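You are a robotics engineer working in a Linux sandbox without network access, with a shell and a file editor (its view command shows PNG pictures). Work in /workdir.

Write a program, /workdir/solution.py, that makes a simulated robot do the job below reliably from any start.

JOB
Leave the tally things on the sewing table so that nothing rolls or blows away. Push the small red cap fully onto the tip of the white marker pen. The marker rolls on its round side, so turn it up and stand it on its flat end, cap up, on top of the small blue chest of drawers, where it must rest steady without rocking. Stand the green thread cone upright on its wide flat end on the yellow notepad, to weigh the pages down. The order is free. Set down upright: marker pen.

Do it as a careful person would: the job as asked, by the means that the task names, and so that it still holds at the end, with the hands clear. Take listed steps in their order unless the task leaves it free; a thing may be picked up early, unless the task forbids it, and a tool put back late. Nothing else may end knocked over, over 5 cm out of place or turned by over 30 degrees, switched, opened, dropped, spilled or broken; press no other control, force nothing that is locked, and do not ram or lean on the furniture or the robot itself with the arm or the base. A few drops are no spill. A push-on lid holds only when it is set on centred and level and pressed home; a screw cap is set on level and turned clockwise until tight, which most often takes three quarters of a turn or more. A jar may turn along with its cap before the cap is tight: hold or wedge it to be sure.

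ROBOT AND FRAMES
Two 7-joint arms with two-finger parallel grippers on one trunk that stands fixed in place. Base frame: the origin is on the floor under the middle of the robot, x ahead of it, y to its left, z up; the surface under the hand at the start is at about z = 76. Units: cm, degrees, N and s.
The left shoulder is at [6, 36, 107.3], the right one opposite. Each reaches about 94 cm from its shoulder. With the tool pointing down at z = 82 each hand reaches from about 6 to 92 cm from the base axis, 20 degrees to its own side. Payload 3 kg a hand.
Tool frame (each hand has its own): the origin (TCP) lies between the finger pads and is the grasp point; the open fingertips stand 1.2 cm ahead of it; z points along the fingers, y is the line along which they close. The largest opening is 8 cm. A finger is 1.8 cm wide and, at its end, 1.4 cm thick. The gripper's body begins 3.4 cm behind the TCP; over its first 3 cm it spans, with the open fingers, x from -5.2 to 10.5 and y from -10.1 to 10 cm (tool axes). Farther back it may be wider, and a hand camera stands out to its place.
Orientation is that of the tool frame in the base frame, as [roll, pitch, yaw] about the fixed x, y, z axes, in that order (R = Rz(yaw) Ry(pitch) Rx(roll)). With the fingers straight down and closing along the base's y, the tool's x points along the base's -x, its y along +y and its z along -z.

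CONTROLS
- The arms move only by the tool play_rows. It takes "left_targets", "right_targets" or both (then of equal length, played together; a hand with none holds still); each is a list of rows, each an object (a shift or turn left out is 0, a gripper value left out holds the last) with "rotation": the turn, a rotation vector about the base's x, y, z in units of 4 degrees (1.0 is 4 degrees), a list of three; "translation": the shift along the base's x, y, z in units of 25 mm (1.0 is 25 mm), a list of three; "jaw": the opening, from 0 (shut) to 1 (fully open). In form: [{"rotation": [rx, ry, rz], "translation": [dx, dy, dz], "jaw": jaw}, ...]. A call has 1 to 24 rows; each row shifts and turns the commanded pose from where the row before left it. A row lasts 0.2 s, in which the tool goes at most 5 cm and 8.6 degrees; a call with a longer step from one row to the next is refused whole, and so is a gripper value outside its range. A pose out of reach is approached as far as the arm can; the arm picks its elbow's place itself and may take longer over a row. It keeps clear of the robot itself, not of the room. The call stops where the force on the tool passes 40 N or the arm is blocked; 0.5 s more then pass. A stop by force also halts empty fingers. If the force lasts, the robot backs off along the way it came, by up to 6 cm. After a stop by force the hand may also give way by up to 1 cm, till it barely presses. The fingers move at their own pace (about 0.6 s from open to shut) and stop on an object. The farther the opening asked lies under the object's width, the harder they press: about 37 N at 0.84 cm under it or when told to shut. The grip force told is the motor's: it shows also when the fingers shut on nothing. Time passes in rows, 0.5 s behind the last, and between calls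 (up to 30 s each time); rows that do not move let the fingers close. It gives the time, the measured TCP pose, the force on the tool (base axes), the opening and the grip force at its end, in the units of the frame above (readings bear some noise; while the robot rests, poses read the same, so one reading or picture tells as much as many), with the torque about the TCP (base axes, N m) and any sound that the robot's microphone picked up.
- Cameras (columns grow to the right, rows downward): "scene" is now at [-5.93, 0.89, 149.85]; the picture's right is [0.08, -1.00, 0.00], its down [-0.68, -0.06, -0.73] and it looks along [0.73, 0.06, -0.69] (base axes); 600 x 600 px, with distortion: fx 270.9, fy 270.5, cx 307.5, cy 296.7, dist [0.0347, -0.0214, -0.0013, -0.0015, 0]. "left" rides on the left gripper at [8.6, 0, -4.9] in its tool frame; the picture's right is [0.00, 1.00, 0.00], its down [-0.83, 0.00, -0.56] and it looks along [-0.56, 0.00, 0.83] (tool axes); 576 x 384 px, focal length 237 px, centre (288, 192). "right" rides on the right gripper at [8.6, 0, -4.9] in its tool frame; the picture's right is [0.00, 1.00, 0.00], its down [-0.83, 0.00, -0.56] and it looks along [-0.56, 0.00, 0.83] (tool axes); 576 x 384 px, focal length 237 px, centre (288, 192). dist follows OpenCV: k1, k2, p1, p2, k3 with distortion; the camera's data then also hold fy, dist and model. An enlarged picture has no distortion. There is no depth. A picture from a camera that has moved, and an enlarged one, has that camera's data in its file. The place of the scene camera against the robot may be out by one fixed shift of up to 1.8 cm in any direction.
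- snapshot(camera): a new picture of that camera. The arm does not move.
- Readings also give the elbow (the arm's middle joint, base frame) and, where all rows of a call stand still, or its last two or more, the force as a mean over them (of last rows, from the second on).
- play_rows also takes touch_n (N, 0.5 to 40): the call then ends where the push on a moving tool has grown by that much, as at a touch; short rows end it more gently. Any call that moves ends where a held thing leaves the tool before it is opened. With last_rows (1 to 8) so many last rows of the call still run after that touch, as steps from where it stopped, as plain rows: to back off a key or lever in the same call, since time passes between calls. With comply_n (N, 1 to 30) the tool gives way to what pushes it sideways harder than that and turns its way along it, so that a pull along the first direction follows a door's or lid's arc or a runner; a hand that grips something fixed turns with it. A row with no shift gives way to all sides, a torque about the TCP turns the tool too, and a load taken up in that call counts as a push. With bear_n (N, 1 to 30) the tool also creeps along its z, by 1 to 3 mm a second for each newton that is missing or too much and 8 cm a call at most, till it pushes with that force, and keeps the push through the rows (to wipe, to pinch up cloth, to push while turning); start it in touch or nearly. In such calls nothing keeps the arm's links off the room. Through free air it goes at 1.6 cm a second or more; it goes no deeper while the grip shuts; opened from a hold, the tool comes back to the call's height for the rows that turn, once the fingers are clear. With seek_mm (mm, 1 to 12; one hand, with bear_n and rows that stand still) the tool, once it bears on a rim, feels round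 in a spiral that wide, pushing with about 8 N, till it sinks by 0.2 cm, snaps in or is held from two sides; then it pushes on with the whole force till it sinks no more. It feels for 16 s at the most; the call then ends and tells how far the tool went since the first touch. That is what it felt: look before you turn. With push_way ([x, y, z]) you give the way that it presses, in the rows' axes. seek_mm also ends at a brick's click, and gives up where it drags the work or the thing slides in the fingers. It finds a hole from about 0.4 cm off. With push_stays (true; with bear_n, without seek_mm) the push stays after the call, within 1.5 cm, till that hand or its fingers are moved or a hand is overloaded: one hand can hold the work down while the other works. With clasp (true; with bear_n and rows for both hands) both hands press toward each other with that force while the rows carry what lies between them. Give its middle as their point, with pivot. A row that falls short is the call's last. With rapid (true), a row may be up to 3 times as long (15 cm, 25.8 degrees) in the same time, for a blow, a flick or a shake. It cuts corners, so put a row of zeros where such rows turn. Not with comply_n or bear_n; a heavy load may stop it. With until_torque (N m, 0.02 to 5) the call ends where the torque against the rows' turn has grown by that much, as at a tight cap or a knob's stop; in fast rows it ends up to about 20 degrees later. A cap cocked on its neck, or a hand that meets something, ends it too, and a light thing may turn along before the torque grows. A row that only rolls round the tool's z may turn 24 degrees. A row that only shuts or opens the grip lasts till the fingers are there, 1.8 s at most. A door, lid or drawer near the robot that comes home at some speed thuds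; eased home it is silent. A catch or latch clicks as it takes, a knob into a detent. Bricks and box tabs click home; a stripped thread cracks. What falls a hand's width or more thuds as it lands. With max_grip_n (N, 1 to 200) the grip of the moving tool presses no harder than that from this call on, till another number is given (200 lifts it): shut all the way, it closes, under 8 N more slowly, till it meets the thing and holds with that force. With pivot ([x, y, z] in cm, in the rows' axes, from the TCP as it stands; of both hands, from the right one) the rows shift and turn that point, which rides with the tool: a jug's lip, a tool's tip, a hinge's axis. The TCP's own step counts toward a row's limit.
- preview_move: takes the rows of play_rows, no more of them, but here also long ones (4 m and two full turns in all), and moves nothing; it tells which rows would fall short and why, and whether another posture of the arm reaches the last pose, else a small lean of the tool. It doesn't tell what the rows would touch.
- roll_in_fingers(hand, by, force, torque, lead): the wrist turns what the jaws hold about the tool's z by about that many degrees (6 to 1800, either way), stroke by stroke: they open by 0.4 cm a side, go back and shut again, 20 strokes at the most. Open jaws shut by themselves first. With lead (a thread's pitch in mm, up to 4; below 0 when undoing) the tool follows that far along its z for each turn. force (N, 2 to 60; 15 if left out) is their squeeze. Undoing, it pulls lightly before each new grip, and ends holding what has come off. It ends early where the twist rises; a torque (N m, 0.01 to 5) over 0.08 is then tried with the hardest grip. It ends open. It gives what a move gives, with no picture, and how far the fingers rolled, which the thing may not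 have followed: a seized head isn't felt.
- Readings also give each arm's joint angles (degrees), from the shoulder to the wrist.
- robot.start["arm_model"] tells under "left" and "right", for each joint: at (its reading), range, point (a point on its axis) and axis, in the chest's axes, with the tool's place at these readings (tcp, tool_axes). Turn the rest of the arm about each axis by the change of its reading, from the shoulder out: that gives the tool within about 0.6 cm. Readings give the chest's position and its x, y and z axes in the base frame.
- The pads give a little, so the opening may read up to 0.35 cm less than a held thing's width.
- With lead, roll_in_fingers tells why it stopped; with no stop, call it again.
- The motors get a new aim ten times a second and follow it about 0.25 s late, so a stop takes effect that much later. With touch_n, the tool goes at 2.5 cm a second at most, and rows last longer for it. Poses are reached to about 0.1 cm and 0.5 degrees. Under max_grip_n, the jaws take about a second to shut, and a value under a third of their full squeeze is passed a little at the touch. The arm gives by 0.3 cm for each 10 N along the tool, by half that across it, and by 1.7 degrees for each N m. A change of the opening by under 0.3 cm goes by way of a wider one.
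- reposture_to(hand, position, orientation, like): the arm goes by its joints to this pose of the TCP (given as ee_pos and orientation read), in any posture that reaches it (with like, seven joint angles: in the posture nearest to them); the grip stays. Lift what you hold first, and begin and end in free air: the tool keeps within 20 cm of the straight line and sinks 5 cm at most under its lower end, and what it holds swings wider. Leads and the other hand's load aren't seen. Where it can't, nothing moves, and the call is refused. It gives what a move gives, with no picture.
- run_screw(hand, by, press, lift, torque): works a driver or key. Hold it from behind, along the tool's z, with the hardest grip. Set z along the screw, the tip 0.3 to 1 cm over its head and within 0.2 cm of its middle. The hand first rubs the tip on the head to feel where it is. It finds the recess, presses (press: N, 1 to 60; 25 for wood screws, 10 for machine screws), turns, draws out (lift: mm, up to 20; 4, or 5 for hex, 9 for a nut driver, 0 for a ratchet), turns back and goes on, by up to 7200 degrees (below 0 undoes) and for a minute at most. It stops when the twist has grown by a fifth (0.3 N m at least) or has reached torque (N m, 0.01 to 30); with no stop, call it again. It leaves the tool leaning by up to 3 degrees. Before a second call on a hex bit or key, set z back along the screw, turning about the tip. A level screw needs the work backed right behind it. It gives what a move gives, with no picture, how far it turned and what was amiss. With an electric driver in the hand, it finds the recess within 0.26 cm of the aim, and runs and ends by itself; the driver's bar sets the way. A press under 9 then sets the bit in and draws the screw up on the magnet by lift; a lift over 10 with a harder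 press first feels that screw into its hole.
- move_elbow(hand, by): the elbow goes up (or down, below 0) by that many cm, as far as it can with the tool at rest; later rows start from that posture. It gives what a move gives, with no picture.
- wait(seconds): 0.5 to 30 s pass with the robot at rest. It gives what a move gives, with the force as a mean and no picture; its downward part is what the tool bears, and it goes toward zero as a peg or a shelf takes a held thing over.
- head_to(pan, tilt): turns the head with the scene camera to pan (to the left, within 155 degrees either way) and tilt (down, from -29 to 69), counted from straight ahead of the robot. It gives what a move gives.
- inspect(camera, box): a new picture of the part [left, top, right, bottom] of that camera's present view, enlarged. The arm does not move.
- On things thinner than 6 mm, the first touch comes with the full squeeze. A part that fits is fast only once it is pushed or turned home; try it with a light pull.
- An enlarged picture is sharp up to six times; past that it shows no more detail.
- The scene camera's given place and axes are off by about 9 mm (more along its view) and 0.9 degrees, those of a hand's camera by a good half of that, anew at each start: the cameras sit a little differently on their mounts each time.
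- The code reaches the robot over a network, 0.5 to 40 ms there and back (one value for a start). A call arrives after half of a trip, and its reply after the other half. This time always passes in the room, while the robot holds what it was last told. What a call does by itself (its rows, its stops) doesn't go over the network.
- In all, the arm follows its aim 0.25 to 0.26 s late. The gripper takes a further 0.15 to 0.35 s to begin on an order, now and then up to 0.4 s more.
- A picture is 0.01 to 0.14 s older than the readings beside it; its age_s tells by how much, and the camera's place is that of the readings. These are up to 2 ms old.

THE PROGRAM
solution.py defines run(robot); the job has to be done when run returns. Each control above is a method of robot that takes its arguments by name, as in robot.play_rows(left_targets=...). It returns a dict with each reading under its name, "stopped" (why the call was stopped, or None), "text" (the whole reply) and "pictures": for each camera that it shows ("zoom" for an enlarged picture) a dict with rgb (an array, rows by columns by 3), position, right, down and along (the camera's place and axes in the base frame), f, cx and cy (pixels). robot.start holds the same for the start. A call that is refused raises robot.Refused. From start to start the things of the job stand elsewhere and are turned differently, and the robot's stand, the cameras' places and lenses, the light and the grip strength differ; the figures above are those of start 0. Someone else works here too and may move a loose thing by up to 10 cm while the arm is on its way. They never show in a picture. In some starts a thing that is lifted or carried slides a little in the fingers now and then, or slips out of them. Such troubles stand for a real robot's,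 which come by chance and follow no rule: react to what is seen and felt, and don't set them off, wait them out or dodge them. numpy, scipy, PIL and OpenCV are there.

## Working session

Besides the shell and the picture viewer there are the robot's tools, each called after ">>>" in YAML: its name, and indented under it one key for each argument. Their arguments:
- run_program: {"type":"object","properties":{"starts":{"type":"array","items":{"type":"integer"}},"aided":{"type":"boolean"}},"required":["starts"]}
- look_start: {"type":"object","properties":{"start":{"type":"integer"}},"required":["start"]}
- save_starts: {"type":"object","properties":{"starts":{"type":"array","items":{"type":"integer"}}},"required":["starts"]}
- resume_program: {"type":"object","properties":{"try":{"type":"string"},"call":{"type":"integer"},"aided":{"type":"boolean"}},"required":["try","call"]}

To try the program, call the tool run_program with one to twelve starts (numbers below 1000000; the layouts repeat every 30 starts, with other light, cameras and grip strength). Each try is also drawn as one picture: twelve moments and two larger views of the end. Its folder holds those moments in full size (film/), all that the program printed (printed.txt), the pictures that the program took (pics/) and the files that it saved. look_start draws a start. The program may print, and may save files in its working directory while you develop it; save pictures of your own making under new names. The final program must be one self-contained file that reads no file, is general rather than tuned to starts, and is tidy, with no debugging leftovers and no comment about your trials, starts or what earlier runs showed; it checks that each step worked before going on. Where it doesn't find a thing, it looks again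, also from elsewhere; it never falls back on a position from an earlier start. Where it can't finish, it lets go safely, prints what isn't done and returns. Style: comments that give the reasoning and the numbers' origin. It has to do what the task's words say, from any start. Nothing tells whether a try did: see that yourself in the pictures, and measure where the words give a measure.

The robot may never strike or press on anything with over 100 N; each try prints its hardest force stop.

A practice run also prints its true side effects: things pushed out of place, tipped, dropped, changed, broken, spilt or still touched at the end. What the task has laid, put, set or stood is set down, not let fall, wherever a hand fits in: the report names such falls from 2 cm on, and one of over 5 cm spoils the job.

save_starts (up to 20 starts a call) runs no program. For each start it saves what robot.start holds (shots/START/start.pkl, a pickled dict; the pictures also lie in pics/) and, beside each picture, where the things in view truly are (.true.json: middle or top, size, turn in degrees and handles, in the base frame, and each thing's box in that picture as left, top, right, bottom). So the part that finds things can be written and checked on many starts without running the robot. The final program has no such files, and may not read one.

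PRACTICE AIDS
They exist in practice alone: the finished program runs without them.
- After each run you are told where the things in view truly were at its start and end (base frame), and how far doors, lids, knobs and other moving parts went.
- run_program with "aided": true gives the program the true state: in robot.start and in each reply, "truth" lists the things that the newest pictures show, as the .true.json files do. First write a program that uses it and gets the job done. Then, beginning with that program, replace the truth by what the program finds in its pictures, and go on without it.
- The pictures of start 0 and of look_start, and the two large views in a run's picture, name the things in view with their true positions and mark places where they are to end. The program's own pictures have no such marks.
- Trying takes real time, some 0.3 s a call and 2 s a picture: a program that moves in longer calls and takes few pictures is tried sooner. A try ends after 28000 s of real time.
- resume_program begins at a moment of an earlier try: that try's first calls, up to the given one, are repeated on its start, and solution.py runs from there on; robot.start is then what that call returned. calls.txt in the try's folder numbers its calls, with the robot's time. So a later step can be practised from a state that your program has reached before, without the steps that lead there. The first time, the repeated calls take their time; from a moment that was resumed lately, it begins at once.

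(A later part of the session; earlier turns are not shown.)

```bash
cd /workdir && sed -n 420,640p src/d_job.py; cat src/z_dev.py; cat t_plan.py; cat lg.sh
```

```text
        if arm.opening > 0.5 and drop > 0:
            with suppress(Trouble):
                arm.play([shifted(arm.aim, -UP * drop)], cm=0.3, touch_n=2)
        self.scene.last_seen[arm.load] = pose((*arm.aim[:2], self.scene.floor(arm.aim[:3])))
        opening = GRIPS[arm.load].opening
        arm.load = arm.hold = None
        arm.grip(opening)
        arm.go([shifted(arm.aim, UP * np.clip(CLEAR_Z - arm.aim[2], 4, 12))], cm=0.5, touch_n=4)
        self.look(arm)

    # Capping

    def line_up(self, arm):
        """Hold the cap over the pen, and measure both in one picture, so that camera errors cancel."""
        for _ in range(4):
            if not stands(self.need(PEN)):
                raise Trouble("the pen is no longer standing")
            top = self.bring(arm, [(self.neck_top(), 0)], 3.0)
            # A tilted hand looks down along the cap, which then hides the neck: it is held just so far
            # beyond the pen that the lines of sight past its clip clear the neck, 2.5 to 5.5 cm under it.
            x, _, z = (tool_pose(upright(arm.hold, np.zeros(3), 0)) @ arm.mount)[:3, 3]
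            hidden_from = min(x - (1.3 + x) * (z + below) / (z - rim) for rim in (0, CAP_HEIGHT) for below in (2.5, 5.5))
            with suppress(Slid):
                arm.travel([shifted(arm.aim, moved(pose((0, 0, 0), "Z", arm.aim[3]), (max(0.6 - hidden_from, 0), 0, 0)))])
            self.look(arm)
            if PEN in self.scene.things:
                picture = arm.close_up(np.vstack([framing(PEN, self.scene.things[PEN], 0.5),
                                                  framing(CAP, arm.pose @ arm.hold, 0.5)]))
                self.check_hold(arm, picture)
                if self.focus(arm, PEN, picture) and np.linalg.norm(self.neck_top() - top) < 1.0:
                    return
        raise Trouble("the cap could not be lined up with the pen")

    def slip_on(self, arm):
        """Get the cap's mouth 1 cm down over the neck; returns whether it went.

        The bore is only some 0.3 mm wider than the neck. If a straight try lands on the neck, the
        cap is leaned, its low rim is hooked round the neck, and it is straightened as it sinks.
        """
        top, heading = self.neck_top(), arm.aim[3]

        def at(rise, aside=0.0, lean=0.0):
            stance = upright(arm.hold, np.zeros(3), heading) + (0, 0, 0, 0, 0, lean)
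            mouth = top + moved(pose((0, 0, 0), "Z", heading), (aside, 0, rise))
            return shifted(stance, mouth - moved(tool_pose(stance), arm.hold[:3, 3]))

        def feel(*stances):
            return arm.play(stances, cm=0.15, degrees=3, touch_n=3)

        def mouth_height():
            return moved(arm.pose, arm.hold[:3, 3])[2] - top[2]

        arm.go([at(3.0), at(1.6)], cm=0.7)
        if not feel(at(-1.0)):
            return True
        if mouth_height() < 0.55:    # higher up it stands on the nib, too far off for the hook
            top[2] += mouth_height()
            ways = np.array([[at(0.55), at(0.5, 0.25 * side, HOOK_LEAN * side)] for side in (1, -1)])
            costs = arm.cost(ways, arm.reading("joint angles"), arm.opening, self.scene.obstacles(skip=(PEN,)))[0]
            side = (1, -1)[np.argmin(costs)]
            lean = HOOK_LEAN * side
            arm.go([at(0.55)])
            if np.isfinite(costs.min()):
                feel(at(0.5, 0.25 * side, lean), at(0.1, 0.25 * side, lean), at(0, -0.3 * side, lean),
                     at(-0.25, -0.3 * side), at(-1.0))
            if mouth_height() < -0.8:
                return True
        arm.go([shifted(arm.aim, UP * 0.6), at(1.6), at(3.0)], cm=0.5, degrees=4)
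        return False

    def press_home(self, arm):
        """Push the cap down, with the table bearing the pen; returns whether it is heard or seen to be home."""
        for force in (22, 30):
            reply = self.link.call("play_rows", **{arm.name + "_targets": [{}] * 24}, bear_n=force, push_way=[0, 0, -1])
            arm.aim = arm.stance
            if "snap" in reply["text"]:
                return True
        self.check_hold(arm)
        if moved(arm.pose, arm.hold[:3, 3])[2] < self.scene.things[PEN][2, 3] + BARREL_TOP + 0.1:
            return True
        arm.go([shifted(arm.aim, UP * 5.5)], cm=0.5)
        return False

    def cap_pen(self):
        """Cap the standing pen and carry it by its cap on to the chest."""
        arm = self.take(CAP, lambda: [([(self.neck_top(), 0)], 0), (self.spots_on(CHEST), BARREL_TOP)])
        for _ in range(5):
            self.line_up(arm)
            if self.slip_on(arm) and self.press_home(arm):
                break
        else:
            raise Trouble("the cap would not go home on the pen")
        foot = self.scene.remove(PEN)[:3, 3]
        self.loose = [CHEST, CONE, PAD, CAPPED]
        arm.load, arm.hold = CAPPED, arm.hold @ pose(-UP * BARREL_TOP)
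        if arm.aim[2] - foot[2] > CAPPED.height - 1:    # the cap has slid and is barely held: take it anew
            self.let_go(arm, foot)
        else:
            self.lift(arm)
            self.set_down(arm, lambda: self.spots_on(CHEST))

    # The two errands

    def stands_on(self, shape, base):
        matrix = self.need(shape)
        self.need(base)
        return (stands(matrix) and self.scene.over(base, matrix[:3, 3], 3.5)
                and abs(matrix[2, 3] - TABLE_Z - base.height) < 1)

    def transfer(self, shape, spots):
        self.set_down(self.take(shape, lambda: [(spots(), 0)]), spots)

    def stand_on_table(self, shape, at_least=0.0):
        near = moved(self.need(shape), shape.middle)
        self.transfer(shape, lambda: self.free_spots(shape, near, at_least))

    def cone_step(self):
        """Do the next thing for the cone; returns True if nothing was left to do."""
        if self.stands_on(CONE, PAD):
            return True
        self.transfer(CONE, lambda: self.spots_on(PAD))
        return False

    def marker_step(self):
        """Do the next thing for the marker; returns True if nothing was left to do."""
        if CAPPED in self.loose:
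            if self.stands_on(CAPPED, CHEST):
                return True
            self.transfer(CAPPED, lambda: self.spots_on(CHEST))
        else:
            self.need(CAP)
            self.need(CHEST)
            if stands(self.need(PEN)):
                self.cap_pen()
            else:
                self.stand_on_table(PEN)
        return False

    def recover(self):
        """After trouble: stand what is still held on the table, or else let it go gently."""
        for arm in self.arms:
            shape = arm.load
            if shape:
                with suppress(Trouble):
                    self.check_hold(arm)
                    self.set_down(arm, lambda: self.free_spots(shape, arm.aim[:3]))
            if arm.load:
                with suppress(Trouble):
                    self.give_up_load(arm)

    def park(self, arm):
        """Take a hand back to a little over where it began, if there is a free way."""
        if np.linalg.norm((arm.aim - arm.home)[:2]) > 1:
            with suppress(Trouble):
                arm.travel([shifted(arm.home, UP * rise) for rise in (3, 8, 14)], 8.0)
                self.look(arm)

    def attempt(self, step):
        """Repeat an errand's step until nothing is left to do; returns whether that was reached."""
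        setbacks, in_the_way = Counter(), None
        for _ in range(16):
            try:
                if in_the_way:
                    self.stand_on_table(in_the_way, at_least=8.0)
                elif step():
                    return True
                in_the_way = None
            except Trouble as trouble:
                print(f"Setback: {trouble}.")
                self.recover()
                setbacks[str(trouble)] += 1
                if isinstance(trouble, Missing) or setbacks[str(trouble)] > 3:
                    break
                # What cannot go in one move may go in two, and what hems the cap in is mostly the pen.
                awkward = isinstance(trouble, Awkward) and not in_the_way
                in_the_way = {CAP: PEN}.get(trouble.shape, trouble.shape) if awkward else None
        return False

    def run(self):
        """Do the job; returns what is not done."""
        self.survey()
        errands = [(self.cone_step, "the cone does not stand on the notepad"),
                   (self.marker_step, "the marker does not stand capped on the chest")]
        # The standing marker is easily upset, so it comes last. But where the cone is far from both
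        # hands, one arm must reach round the thread stand for it, and is badly posed for fine work after.
        if all(np.linalg.norm((self.need(CONE)[:3, 3] - arm.home[:3])[:2]) > 40 for arm in self.arms):
            errands.reverse()
        for _ in range(2):      # the second round sees to what was undone in the meantime
            undone = []
            for step, text in errands:
                if not self.attempt(step):
                    undone.append(text)
                for arm in self.arms:
                    self.park(arm)
        return undone


def run(robot):
    try:
        undone = Job(robot).run()
    except Trouble as trouble:
        undone = [str(trouble), "neither the cone nor the marker has been put away"]
    print("Not done: " + "; ".join(undone) + "." if undone else "Done.")


# ======================= DEV HOOKS
import pickle, time, traceback
np.set_printoptions(precision=2, suppress=True, linewidth=200)
_N = {PEN: 'marker pen', CAP: 'marker cap', CHEST: 'small parts chest', CONE: 'green thread cone', PAD: 'tally pad', CAPPED: 'marker pen'}
_LOG = []; _T = {}; _S = {'depth': 0, 'n': 0, 'link': None}
_F = []; _print = print
def dprint(*a): _F.append(' '.join(map(str, a)))
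_P = set()
def print(*a, **k):
    dprint('>>', *a)
    if a not in _P: _P.add(a); _print(*a, **k)
_H = {}
def _slips(n, name, r):
    for arm in _S.get('arms', []):
        if not arm.load or name != 'play_rows' or arm.opening > 7:
            if not arm.load: _H.pop(arm.name, None)
            continue
        t = _T.get(_N[arm.load])
        if not t or t.get('when') != r.get('time'): continue
        now = (arm.load, local(arm.pose, t['centre']))
        old = _H.get(arm.name)
        if old and old[0] is now[0] and np.linalg.norm(old[1] - now[1]) > 0.3:
            dprint(f"      #{n} SLIP {arm.load.name} by {now[1] - old[1]} z {t['centre']} tilt {t['tilt']} open {arm.opening} F {arm.reading('grip_force')} t={r['time']}")
        _H[arm.name] = now
def _moves(n, r):
    for t in r.get('truth') or []:
        old = _T.get(t['name'])
        held = [_N[a.load] for a in _S.get('arms', []) if a.load] + ['marker cap'] * any(a.load is CAPPED for a in _S.get('arms', []))
        if old and t['name'] in _N.values() and t['name'] not in held and np.linalg.norm(np.subtract(old['centre'], t['centre'])) > 1:
            dprint(f"      #{n} MOVED {t['name']} {old['centre']} {old.get('yaw')} -> {t['centre']} {t.get('yaw')} tilt {t.get('tilt')} t={r.get('time')}")
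_init = Job.__init__
def _jinit(self, robot): _init(self, robot); _S['arms'] = self.arms
Job.__init__ = _jinit
_call = Link.call
def _tcall(self, name, **k):
    r = _call(self, name, **k); _S['n'] += 1; _S['link'] = self
    _moves(_S['n'], r)
    for t in r.get('truth') or []: _T[t['name']] = dict(t, when=r.get('time'))
    _slips(_S['n'], name, r)
    _LOG.append((name, k, r))
    if r.get('stopped') or 'heard' in r['text'] or 'out of reach' in r['text']:
        dprint('      #%d' % _S['n'], 'STOP', r.get('stopped'), [l for l in r['text'].split('\n') if 'heard' in l or 'out of reach' in l])
    return r
Link.call = _tcall
def _err(shape, M):
    t = _T.get(_N[shape])
    if M is None or t is None: return 'n/a'
    c = moved(M, UP * (6.1 if shape is CAPPED else shape.height / 2) + (np.array([.17, 0, 0]) if shape is CAP else 0))
    return f"err {c - t['centre']} tilt {np.degrees(np.arccos(np.clip(M[2,2],-1,1))):.1f}/{t['tilt']} at {t['centre']}"
def _wrap(cls, name, after=None):
    f = getattr(cls, name)
    def g(self, *a, **k):
        t0 = time.process_time(); _S['depth'] += 1
        try: r = f(self, *a, **k)
        finally: _S['depth'] -= 1
        dprint('  ' * _S['depth'] + f"#{_S['n']} {name} {time.process_time() - t0:.1f}s", after(self, r, *a, **k) if after else '')
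        return r
    setattr(cls, name, g)
def _hold(arm):
    H = arm.hold; a = H[:3, 2]; s = -H[:3, 3] @ a
    return f"along {s:.2f} off {moved(H, UP * s)} ang {np.degrees(np.arctan2(a[0], -a[2])):.1f} {np.degrees(np.arcsin(a[1])):.1f} clipy {H[1,0]:.2f} open {arm.opening}"
_wrap(Job, 'look', lambda s, r, arm, view=None: arm.name + ' ' + ' | '.join(f"{sh.name[:5]} {_err(sh, M).split(' tilt')[0]}{'' if stands(M) else 'L'}" for sh, M in s.scene.things.items()))
_wrap(Job, 'focus', lambda s, r, arm, shape, p=None: f"{shape.name} {r} {_err(shape, s.scene.things.get(shape))}")
_wrap(Job, 'check_hold', lambda s, r, arm, p=None: f"{arm.load.name} {_hold(arm)} {_err(arm.load, arm.pose @ arm.hold)}")
_wrap(Job, 'plan', lambda s, r, arm, shape, st: f"{arm.name} {shape.name} {[tuple(np.round(g[[3,5]]).astype(int).tolist()) for g in r]}")
_wrap(Job, 'slip_on', lambda s, r, arm: f"{r} pen {_T.get('marker pen',{}).get('centre')} {_T.get('marker pen',{}).get('tilt')} cap {_T.get('marker cap',{}).get('centre')}")
_wrap(Arm, 'travel', lambda s, r, *a: f"{s.name} #{r} {s.aim} q {np.round(s.reading('joint angles')).astype(int)} t={s.link.readings['time']}")
for _n in ('take', 'set_down', 'press_home', 'peer', 'recover', 'give_up_load'): _wrap(Job, _n)
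_run = run
def run(robot):
    for t in robot.start.get('truth') or []: _T[t['name']] = t
    try: _run(robot)
    except Exception: traceback.print_exc(file=__import__('sys').stdout)
    finally:
        pickle.dump((robot.start, _LOG), open('log.pkl', 'wb')); open('dev.txt', 'w').write('\n'.join(_F) + '\n')
        _print('\n'.join([l.strip()[:110] for l in _F if 'SLIP' in l or 'MOVED' in l][:4]))
"""Planner test with true poses and a kinematic stand-in for the robot."""
from rp import *
import json,time
np.set_printoptions(precision=0,suppress=True,linewidth=200)
m=load(); globals().update({k:v for k,v in m.__dict__.items() if not k.startswith('__')})
N={'marker pen':PEN,'marker cap':CAP,'small parts chest':CHEST,'green thread cone':CONE,'tally pad':PAD}
class Rb:
    Refused=KeyError
def setup(s):
    d=pickle.load(open(f'shots/{s}/start.pkl','rb')); r=Rb(); r.start=d; j=Job(r)
    th={}
    for c in('left','right','scene'):
        for t in json.load(open(f'shots/{s}/pics/000_{c}.true.json'))['things']: th[t['name']]=t
    yaw=45 if s==14 else 0
    T=pose(np.array(th['marker cap']['centre'])*[1,1,0]+[0,0,76],'Z',yaw)@pose((-6,-19.8,0))
    j.scene=Scene(T)
    for a,o in zip(j.arms,j.arms[::-1]): a.scene,a.other=j.scene,o
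    for n,sh in N.items():
        t=th[n]; M=(pose(t['centre'],'ZY',t['yaw']+90,90) if sh is PEN else pose(t['centre'],'Z',t['yaw']+90*(sh is CAP)))@pose(-UP*sh.height/2)
        if sh is CAP: M=M@pose((-.2,0,0))
        j.scene.things[sh]=M
    return j
OUT=[]
def play(self,stances,opening=None,cm=3.,degrees=7.,**o):
    steps=subdivide(np.vstack([self.aim,stances]),2,6)
    if self.load and len(stances)==4 and np.linalg.norm((steps[-1]-self.aim)[:2])>5 and self.load is not CONE: OUT.append('~'+'/'.join('%.0f,%.0f'%(self.scene.from_edge(p[:3]),p[2]-76) for p in np.array(stances)[[0,1,3]]))
    q,miss,_=self.chain.follow(self.reading('joint angles')[None],steps[None])
    self.aim=steps[-1]; T=tool_pose(self.aim); R=self.link.readings
    R[self.name+'_joint angles']=q[0,-1]; R[self.name+'_ee_pos']=T[:3,3]; R[self.name+'_orientation']=Rotation.from_matrix(T[:3,:3]).as_euler('xyz',degrees=True)
    if opening is not None: R[self.name+'_opening']=opening
    if miss.max()>.5: OUT.append('MISS%.1f'%miss.max())
    if o.get('touch_n')==2:
        self.aim=shifted(self.aim,UP*1.2); R[self.name+'_ee_pos']=self.aim[:3]; return 'touch'
def grip(self,o,**k): self.link.readings[self.name+'_opening']=o or self.width
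Job.survey=lambda s:None
Arm.play=play; Arm.grip=grip
Job.look=lambda *a:None; Job.check_hold=lambda *a:None; Job.press_home=lambda s,arm:arm.go([shifted(arm.aim,-UP*1.5)]) or True; Arm.close_up=lambda *a:None
def focus(self,arm,shape,p=None): arm.width=GRIPS[shape].width; return True
Job.focus=focus
_t=Arm.travel
def travel(self,goals,opening=None):
    a=self.aim; p=None
    i=_t(self,goals,opening)
    c=self.cost(self.aim[None,None].repeat(2,1),self.reading('joint angles'),self.opening,self.scene.obstacles(),self.load and (self.load,self.hold))[0][0]
    if np.abs(a-self.aim)[:2].max()>1 or abs(a[2]-self.aim[2])<.1: OUT.append(f"{self.name[0]}{'#%d'%i if i else ''}{self.aim[[0,1,3,5]].round().astype(int).tolist()}c{c:.0f}".replace(' ',''))
    return i
Arm.travel=travel
if __name__=='__main__':
  for s in map(int,sys.argv[1:]) if len(sys.argv)>1 else range(30):
    j=setup(s); OUT.clear(); t0=time.time()
    try:
        OUT.append(str(j.run()))
    except Trouble as e: OUT.append('TROUBLE '+str(e))
    print(s,' '.join(OUT),'%.0fs'%(time.time()-t0),flush=True)
#!/bin/bash
# lg.sh RUN START : condensed log
f=$(ls -d runs/$(printf %03d $1)_start$2)
( [ -f $f/dev.txt ] && cat $f/dev.txt || cat $f/printed.txt ) | grep -v 'binding strip' | grep -v '^  File\|^    [a-z~^]\|^ *[~^]' | sed 's/the force on the tool changed by as much as was asked; the commanded pose now lies on the row.s line, as far along as the tool got/TOUCH/; s/ err//g; s/  */ /g; s/ 0\. \]/]/g' | cut -c1-${3:-200}
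```

```bash
cd /workdir && cat src/b_see.py
```

```text
# ------------------------------------------------------------------------------------ seeing

# The hand camera on the tool as built: columns are the picture's right, down and line of view.
CAMERA_MOUNT = np.array([[0, -0.8265, -0.563, 8.6], [1, 0, 0, 0], [0, -0.563, 0.8265, -4.9], [0, 0, 0, 1]])
# Corners of the dark face that a finger pad turns to the camera; y counts from the gripping face.
PAD_FACE = np.array([[0.94, 0.89, 1.02], [0.7, 0.02, 1.18], [0.94, 0, -0.52], [1.0, 0.91, -0.55]])
FINGER_PARTS = [block((-1.0, 1.0), (-0.03, 1.45), (-1.0, 1.25)),
                np.vstack([block((-1.0, 1.05), (0, 1.5), (-0.6,)), block((-1.1, 1.1), (0.2, 3.0), (-3.6,))])]
HAND_FRONT = block((-2.2, 2.2), (-10, 10), (-4.4, -3.4))      # shows at the foot of the picture


def finger_points(points, opening):
    """The same points on both fingers, in the tool frame."""
    return [(points + (0, opening / 2, 0)) * (1, side, 1) for side in (1, -1)]


def calibrate_mount(picture, opening):
    """Find where a hand camera really sits (up to 1.3 cm off) from the two pads in its picture.

    Returns the mount and how well the pads' outlines were matched, from 0 to 1.
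    """
    grey = np.log(cv2.GaussianBlur(picture["rgb"].astype(np.float32).mean(2), (0, 0), 0.8) + 8)
    slopes = [cv2.Sobel(grey, cv2.CV_32F, 1 - k, k) / 8 for k in (0, 1)]

    def pixels(seen):
        return seen[..., :2] / seen[..., 2:] * picture["f"] + (picture["cx"], picture["cy"])

    points, normals = [], []
    for face in finger_points(PAD_FACE, opening):
        corners = pixels(local(CAMERA_MOUNT, face))
        for i in range(4):
            normal = (corners[i] - corners[i - 1])[::-1] * (1, -1)
            normal *= np.sign(normal @ (corners[i] - corners.mean(0))) / np.linalg.norm(normal)
            points.append(np.linspace(face[i - 1], face[i], 12)[1:-1])
            normals.append(np.tile(normal, (10, 1)))
    points, normals = local(CAMERA_MOUNT, np.vstack(points)), np.vstack(normals)

    def contrast(seen):
        # The face is darker than all around it; tanh keeps one strong edge from deciding alone.
        at = np.moveaxis(pixels(seen)[..., ::-1] - 0.5, -1, 0)
        rise = sum(map_coordinates(slopes[k], at, order=1) * normals[:, k] for k in (0, 1))
        return np.tanh(rise / 0.12).mean(-1)

    across = np.arange(-1.2, 1.21, 0.06)
    shifts = np.stack(np.meshgrid(across, across, np.arange(-1.68, 1.7, 0.12)), -1).reshape(-1, 3)
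    first = np.r_[shifts[contrast(points - shifts[:, None]).argmax()], 0]
    simplex = first + np.vstack([np.zeros(4), np.diag([0.05, 0.05, 0.05, 0.5])])
    result = minimize(lambda x: -contrast(local(pose(x[:3], "Z", x[3]), points)), first, method="Nelder-Mead",
                      options={"initial_simplex": simplex, "xatol": 2e-3, "fatol": 1e-4})
    return CAMERA_MOUNT @ pose(result.x[:3], "Z", result.x[3]), -result.fun


def white_gains(picture):
    """Gains that take out a camera's colour cast: most of what is bright here is grey or white."""
    pixels = picture["rgb"][::4, ::4].reshape(-1, 3).astype(np.float32)
    top, low = pixels.max(1), pixels.min(1)
    grey = pixels[(top < 245) & (low > 70) & (low > 0.7 * top)]
    return np.median(grey[:, 1:2] / grey, 0) if len(grey) > 50 else np.ones(3, np.float32)


class View:
    """A picture with its camera's pose, and the fingers and held thing that stand in its way."""

    def __init__(self, picture, camera, gains, hand=(), load=None):
        self.camera, self.hand, self.load = camera, list(hand), load or {}
        self.f, self.centre = picture["f"], np.array([picture["cx"], picture["cy"]])
        rgb = picture["rgb"]
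        if picture.get("dist") is not None:
            lens = np.array([[self.f, 0, self.centre[0]], [0, self.f, self.centre[1]], [0, 0, 1]])
            rgb = cv2.undistort(rgb, lens, np.array(picture["dist"], float))
        self.image = cv2.GaussianBlur(rgb.astype(np.float32) * gains, (0, 0), 0.8).astype(np.float32)
        self.size = np.array(rgb.shape[1::-1])
        self.masks = {}

    def project(self, points):
        seen = local(self.camera, points)
        return seen[..., :2] / np.maximum(seen[..., 2:], 0.5) * self.f + self.centre

    def depth(self, point):
        return local(self.camera, point)[..., 2]

    def hit(self, pixels, height):
        """Where the rays through pixels meet a level plane (far away, if they never do)."""
        flat = (np.asarray(pixels, float) - self.centre) / self.f
        rays = np.concatenate([flat, np.ones_like(flat[..., :1])], -1) @ self.camera[:3, :3].T
        return self.camera[:3, 3] + rays * (height - self.camera[2, 3]) / np.minimum(rays[..., 2:], -1e-3)

    def paint(self, parts):
        canvas = np.zeros(self.size[::-1], np.uint8)
        for part in parts:
            if self.depth(part).max() > 1:
                hull = cv2.convexHull(np.clip(self.project(part) - 0.5, -2e4, 2e4).astype(np.float32))
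                cv2.fillConvexPoly(canvas, np.round(hull * 16).astype(np.int32), 1, shift=4)
        return canvas > 0

    def mask(self, colour):
        """Pixels of a colour. Shares of the brightness are used, so that shade does not matter."""
        if colour not in self.masks:
            r, g, b = np.moveaxis(self.image, -1, 0)
            if colour == "red":
                strength = r - np.maximum(g, b)
                gate = strength > np.maximum(0.25 * r, 12)
            elif colour == "green":
                strength = g - np.maximum(r, b)
                gate = strength > 0.13 * g + 1.8       # under the hand the cone is all but black
            elif colour == "yellow":
                strength = np.minimum(r, g) - b
                gate = (strength > 0.14 * g) & (g > 0.88 * r) & (g > 70)
            else:   # slate: its green lies half way from red to blue, that of the blue crate near red
                strength = b - r
                gate = (strength > 8 + 0.035 * b) & (g - r > 0.3 * strength) & (g - r < 0.75 * strength)
            # A blurred edge lies where the colour has fallen to half of what it is just inside.
            inside = cv2.dilate(np.where(gate, strength, 0), np.ones((5, 5)))
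            self.masks[colour] = (inside > 0) & (strength > 0.5 * inside)
        return self.masks[colour]

    def outside(self, parts, pixels):
        """Signed distance in pixels from the joint outline of convex parts."""
        distances = []
        for part in parts:
            hull = cv2.convexHull(self.project(part).astype(np.float32))[:, 0].astype(float)
            normals = (np.roll(hull, -1, 0) - hull)[:, ::-1] * (1, -1)
            normals /= np.maximum(np.linalg.norm(normals, axis=1, keepdims=True), 1e-9)
            distances.append((pixels @ normals.T - (normals * hull).sum(1)).max(1))
        return np.min(distances, 0)


# What other things may do to a pixel, as bits: show the same colour there, or stand in front.
ALIKE, HIDDEN = 1, 2


def outline(mask, cover):
    """Points (column, row, veiled) on the edge of a mask, leaving out those of other things of its colour.

    A veiled point may be where something in front begins: the thing reaches at least that far.
    """
    alike, hidden = (cv2.dilate(cover & bit, np.ones((5, 5))) > 0 for bit in (ALIKE, HIDDEN))
    rows, columns = np.nonzero((mask[1:] != mask[:-1]) & ~alike[1:])
    level = np.c_[columns + 0.5, rows + 1.0, hidden[rows, columns]]
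    rows, columns = np.nonzero((mask[:, 1:] != mask[:, :-1]) & ~alike[:, 1:])
    return np.vstack([level, np.c_[columns + 1.0, rows + 0.5, hidden[rows, columns]]])


def fit(view, shape, points, pose_of, first, spread, slack=0.5):
    """Move a model until its outline runs through the points; returns its pose.

    pose_of turns parameters into a pose, and spread is how far each is expected from first.
    The tolerance narrows from slack times the thing's width, so that edges of other things drop
    out. Points inside the outline count less, as glare and unknown things in front make such edges.
    """
    def distances(x):
        matrix = pose_of(x)
        beyond = view.outside([moved(matrix, part) for part in shape.coloured], points[:, :2])
        for part in [*shape.glossy, *shape.plain]:      # the colour also ends where these begin
            rim = -view.outside([moved(matrix, part)], points[:, :2])
            beyond = np.where(np.abs(rim) < np.abs(beyond), rim, beyond)
        return np.where(points[:, 2], np.maximum(beyond, 0), beyond)

    x, spread = np.array(first, float), np.array(spread, float)
    width = np.ptp(view.project(moved(pose_of(x), np.vstack(shape.coloured))), axis=0).min()
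    points = points[::len(points) // 200 + 1]
    for tolerance in np.geomspace(max(slack * width, 3), max(0.015 * width, 1.5), 12) if len(points) >= 10 else ():
        now = distances(x)
        slopes = np.array([distances(x + step) - now for step in np.diag(spread * 0.004)]).T / 0.004
        # Neighbouring points err together, so all of them count as some 60 separate ones.
        weights = np.where(now < 0, 0.6, 1) / (1 + (now / tolerance) ** 2) ** 2 * 60 / len(points) / tolerance ** 2
        stiffness = slopes.T @ (weights[:, None] * slopes) + np.eye(len(x))
        x -= spread * np.linalg.solve(stiffness, slopes.T @ (weights * now) + (x - first) / spread)
    return pose_of(x)


def misfit(view, shape, matrix, cover, spill_counts=True):
    """Share of a thing's area, at this pose, on which picture and model disagree; infinite if unseen.

    They disagree where the colour leaves gaps in the model, and where it spills over its outline.
    """
    parts = [moved(matrix, part) for part in shape.coloured]
    if view.depth(parts[0]).min() < 1:
        return np.inf
    camera, heights = local(matrix, view.camera[:3, 3])[2], shape.coloured[0][:, 2]
    in_front = [part for part in shape.plain
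                if (camera < heights.min() if part[:, 2].mean() < heights.min() else camera > heights.max())]
    drawn, mask = view.paint(parts), view.mask(shape.colour)
    model = drawn & (cover & HIDDEN == 0) & ~view.paint([moved(matrix, part) for part in in_front])
    whole = cv2.contourArea(cv2.convexHull(view.project(parts[0]).astype(np.float32)))
    if model.sum() < max(0.3 * whole, 8):
        return np.inf
    labels = cv2.connectedComponents(mask.astype(np.uint8))[1]
    spill = np.isin(labels, np.unique(labels[model & mask])) & ~drawn & (cover & ALIKE == 0)
    gaps = model & ~mask
    # Glare leaves holes in the colour, and so do the chest's grey drawer fronts.
    excused = (0.5 * gaps.sum() if shape is CHEST else
               0.9 * (gaps & view.paint([moved(matrix, face) for face in shape.glossy])).sum())
    # What is half hidden is easier to match wrongly.
    doubt = 0.2 * max(1 - (model & (cover == 0)).sum() / whole, 0)
    return (spill_counts * spill.sum() + gaps.sum() - excused) / model.sum() + doubt


def best(results):
    """The (misfit, pose) with the least misfit."""
    return min(results, key=lambda result: result[0], default=(np.inf, None))


def find_table(views):
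    """The pose of the middle of the table's front edge, from its bright rim against the floor."""
    points, inward, weights = [], [], []
    for view in views:
        grey = cv2.GaussianBlur(view.image.min(2), (0, 0), 1.0)
        level = (np.log(grey + 10) * 45).astype(np.uint8)
        rows, columns = np.nonzero(cv2.Canny(level, 40, 70) & (cv2.dilate(grey, np.ones((7, 7))) > 95))
        along = np.c_[cv2.Sobel(grey, cv2.CV_32F, 0, 1)[rows, columns], -cv2.Sobel(grey, cv2.CV_32F, 1, 0)[rows, columns]]
        pixels = np.c_[columns, rows] + 0.5
        at = view.hit(pixels, TABLE_Z)[:, :2]
        along = view.hit(pixels + along / (np.hypot(*along.T)[:, None] + 1e-6), TABLE_Z)[:, :2] - at
        near = np.hypot(*at.T) < 140
        points.append(at[near])
        inward.append((along[:, ::-1] * (1, -1) / (np.hypot(*along.T)[:, None] + 1e-9))[near])
        # The scene camera's place is known three times worse than that of a hand's.
        weights.append(np.full(near.sum(), 1.0 if view.hand else 0.3))
    points, inward, weights = np.vstack(points), np.vstack(inward), np.concatenate(weights)

    def vote(offsets, chosen, low, high):
        edges = np.arange(low, high, 0.5)
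        votes = np.convolve(np.histogram(offsets[chosen], edges, weights=weights[chosen])[0], [1, 2, 2, 2, 1], "same") / 2
        return votes.max(), edges[votes.argmax()] + 0.25

    results = []
    for yaw in np.arange(-120, 120, 0.5):
        axes = pose((0, 0, 0), "Z", yaw)[:2, :2]
        (x, y), (to_x, to_y) = (points @ axes).T, (inward @ axes).T
        front_votes, front = vote(x, to_x > 0.97, 25, 85)
        side_votes, middle = vote(y + np.sign(to_y) * TABLE_HALF_WIDTH, (np.abs(to_y) > 0.97) & (x > front), -30, 30)
        results.append((np.sqrt(front_votes * side_votes), yaw, front, middle))
    votes, yaw, front, middle = max(results)
    # Both a front and a side edge must have shown over some 40 pixels.
    return pose((0, 0, TABLE_Z), "Z", yaw) @ pose((front, middle, 0)) if votes > 40 else None


def stands(matrix):
    return matrix[2, 2] > 0.9


class Scene:
    """What is known of the table and of where the loose things are."""

    def __init__(self, table):
        self.table = table
        self.things = {}
        self.last_seen = {}     # where a thing that has gone from sight may still be

    def forget(self, shape):
        self.last_seen[shape] = self.things.pop(shape)

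    def remove(self, shape):
        """Take a thing off the table's plan; returns the pose it had."""
        self.last_seen.pop(shape, None)
        return self.things.pop(shape)

    def from_edge(self, points):
        """How far in from the nearest edge of the table points lie."""
        x, y, _ = np.moveaxis(local(self.table, points), -1, 0)
        return np.minimum(x, TABLE_HALF_WIDTH - np.abs(y))

    def on_table(self, point):
        """Whether a point lies in the part of the table that is searched, give or take 3 cm."""
        return self.from_edge(point) > -3 and local(self.table, point)[0] < WORK_DEPTH

    def over(self, base, point, margin=0.0):
        """Whether a point lies over the chest or the pad, that far in from its edge."""
        return base in self.things and bool(
            (np.abs(local(self.things[base], point)[:2]) < np.array(base.prisms[0].half[:2]) - margin).all())

    def bases(self, point):
        """Those of chest and pad that lie under a point."""
        return [base for base in (CHEST, PAD) if self.over(base, point) and point[2] > TABLE_Z + base.height - 0.5]

    def floor(self, point):
        """Height of the surface that something at this point rests on."""
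        return TABLE_Z + max((base.height for base in self.bases(point)), default=0)

    def obstacles(self, skip=()):
        things = {**self.last_seen, **self.things}
        return [(self.table, FITTINGS)] + [(matrix, shape.prisms) for shape, matrix in things.items() if shape not in skip]

    def lookalikes(self, shape):
        """Corner points of the things outside the job that have this thing's colour."""
        parts = [moved(self.table, prism.corners()) for prism in RED_FITTINGS]
        parts += [moved(self.things[PAD], end) for end in BINDING if PAD in self.things]
        return parts if shape.colour == "red" else []

    def cover(self, view, shape, point):
        """What the known things do to each pixel, for a thing at this point."""
        solids = [moved(self.table, prism.corners()) for prism in FITTINGS]
        alike = self.lookalikes(shape)
        hiding = list(view.hand)
        for other, matrix in {**self.things, **view.load}.items():
            if other not in (shape, PAD) and not self.over(other, point):
                (hiding if other in view.load else solids).extend(other.parts(matrix))
                if other.colour == shape.colour:
                    alike += [surroundings(part, matrix, 0.2) for part in other.coloured]
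        eye = view.camera[:3, 3]
        hiding += [solid for solid in solids if shape not in view.load and
                   (shape is PAD or np.hypot(*(solid.mean(0) - eye)[:2]) < np.hypot(*(point - eye)[:2]))]
        return (ALIKE * view.paint(alike) + HIDDEN * view.paint(hiding)).astype(np.uint8)

    def agreement(self, view, shape):
        """The misfit of a thing at the place where it is thought to be, and the part of it due to gaps."""
        if shape not in self.things:
            return np.inf, np.inf
        matrix = self.things[shape]
        cover = self.cover(view, shape, moved(matrix, shape.middle))
        return misfit(view, shape, matrix, cover), misfit(view, shape, matrix, cover, spill_counts=False)

    def patches(self, view, shape):
        """Where patches of the right colour and size lie, as (point, height of the surface under it)."""
        held = [part for other, matrix in view.load.items() for part in other.parts(matrix)]
        mask = view.mask(shape.colour) & ~view.paint(held + self.lookalikes(shape))
        _, _, stats, centres = cv2.connectedComponentsWithStats(mask.astype(np.uint8))
        size = np.ptp(shape.coloured[0], axis=0)
        broadside = size.prod() / size.min()
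        rises = [shape.middle[2]] + ([shape.lying[0]] if shape.lying else [])
        found = []
        for area, centre in zip(stats[1:, cv2.CC_STAT_AREA], centres[1:] + 0.5):
            for floor in (TABLE_Z, TABLE_Z + PAD.height, TABLE_Z + CHEST.height) if shape.lying else (TABLE_Z,):
                points = [view.hit(centre, floor + rise) for rise in rises]
                # Seen end on or half hidden it is much smaller, and the chest shows up to three faces.
                points = [point for point in points if self.on_table(point)
                          and (not shape.lying or self.floor(point) == floor)
                          and area >= 8 and 0.12 < area * (view.depth(point) / view.f) ** 2 / broadside < 2.5]
                found += [(point, floor) for point in points[:1]]
        return found

    def match(self, view, shape, point, floor):
        """The best (misfit, pose) for a thing that rests on the floor given and shows at this point."""
        cover = self.cover(view, shape, point)
        reach = 1.3 * np.ptp(shape.coloured[0], axis=0).max() * view.f / view.depth(point)
        points = outline(view.mask(shape.colour), cover)
        points = points[np.linalg.norm(points[:, :2] - view.project(point), axis=1) < reach]
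        # A guess is (lying, heading, spin, slack, handicap).
        guesses = [(False, 0, spin, 0.5, 0.01) for spin in shape.spins]
        guesses += [(True, heading, spin, 0.5, 0.01) for heading in range(0, 360, 60) for spin in shape.spins if shape.lying]
        if shape in self.things:
            # The known pose wins a tie: a clip before or behind the cap does not show in its outline.
            known = self.things[shape]
            if stands(known):
                guesses.append((False, 0, heading_of(known[:3, 0]), 0.15, 0))
            else:
                guesses.append((True, heading_of(known[:3, 2]), heading_of(known[2, :2] * (-1, 1)), 0.15, 0))
        results = []
        for lying, heading, spin, slack, handicap in guesses if len(points) >= 10 else ():
            rise, lean = shape.lying if lying else (0, 0)
            height = floor + rise + shape.middle[2] * np.cos(np.radians(lean))
            at = view.hit(view.project(point), height)

            def pose_of(x):
                return pose((x[0], x[1], height), "ZYZ", x[2], lean, x[3]) @ pose(-shape.middle)

            if height < view.camera[2, 3] - 1:
                matrix = fit(view, shape, points, pose_of, (*at[:2], heading, spin), (5, 5, 40 if lying else 1e-3, 40), slack)
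                if self.on_table(moved(matrix, shape.middle)):
                    # From afar a thing can look the same lying and standing; standing is the safer guess.
                    results.append((misfit(view, shape, matrix, cover) + handicap + lying * 0.002 * view.depth(at), matrix))
        return best(results)

    def match_held(self, view, shape, tool, hold):
        """The best (misfit, hold) for a thing in the fingers that was last seen at this hold.

        Flat pads let a thing slide down along them and turn about the line of the grip, but hardly
        otherwise. Such a slip is believed only where it explains the picture clearly better.
        """
        cover = self.cover(view, shape, moved(tool @ hold, shape.middle))
        points = outline(view.mask(shape.colour), cover)
        down = -UP @ tool[:3, :3] * (1, 0, 1)

        def result(slide, turn, spread, slack):
            def pose_of(x):
                return tool @ pose(x[:3], "YXZ", *x[3:6]) @ hold @ pose((0, 0, 0), "Z", x[6])

            first = (*(slide * down), turn, 0, 0, 0)
            near = view.outside([surroundings(np.vstack(shape.coloured), pose_of(first), 1.0)], points[:, :2]) < 0
            matrix = fit(view, shape, points[near], pose_of, first, spread, slack)
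            return misfit(view, shape, matrix, cover), np.linalg.inv(tool) @ matrix

        error, kept = result(0, 0, (0.15, 0.1, 0.15, 0.7, 0.5, 0.5, 15), 0.15)
        slips = [result(slide, turn, (1, 0.1, 1, 15, 0.5, 0.5, 15), 0.4)
                 for slide in (0, 1, 2.5) for turn in (0, -20, 20) if error > 0.04]
        return best([(error, kept)] + [(1.2 * more + 0.03, slipped) for more, slipped in slips])
```

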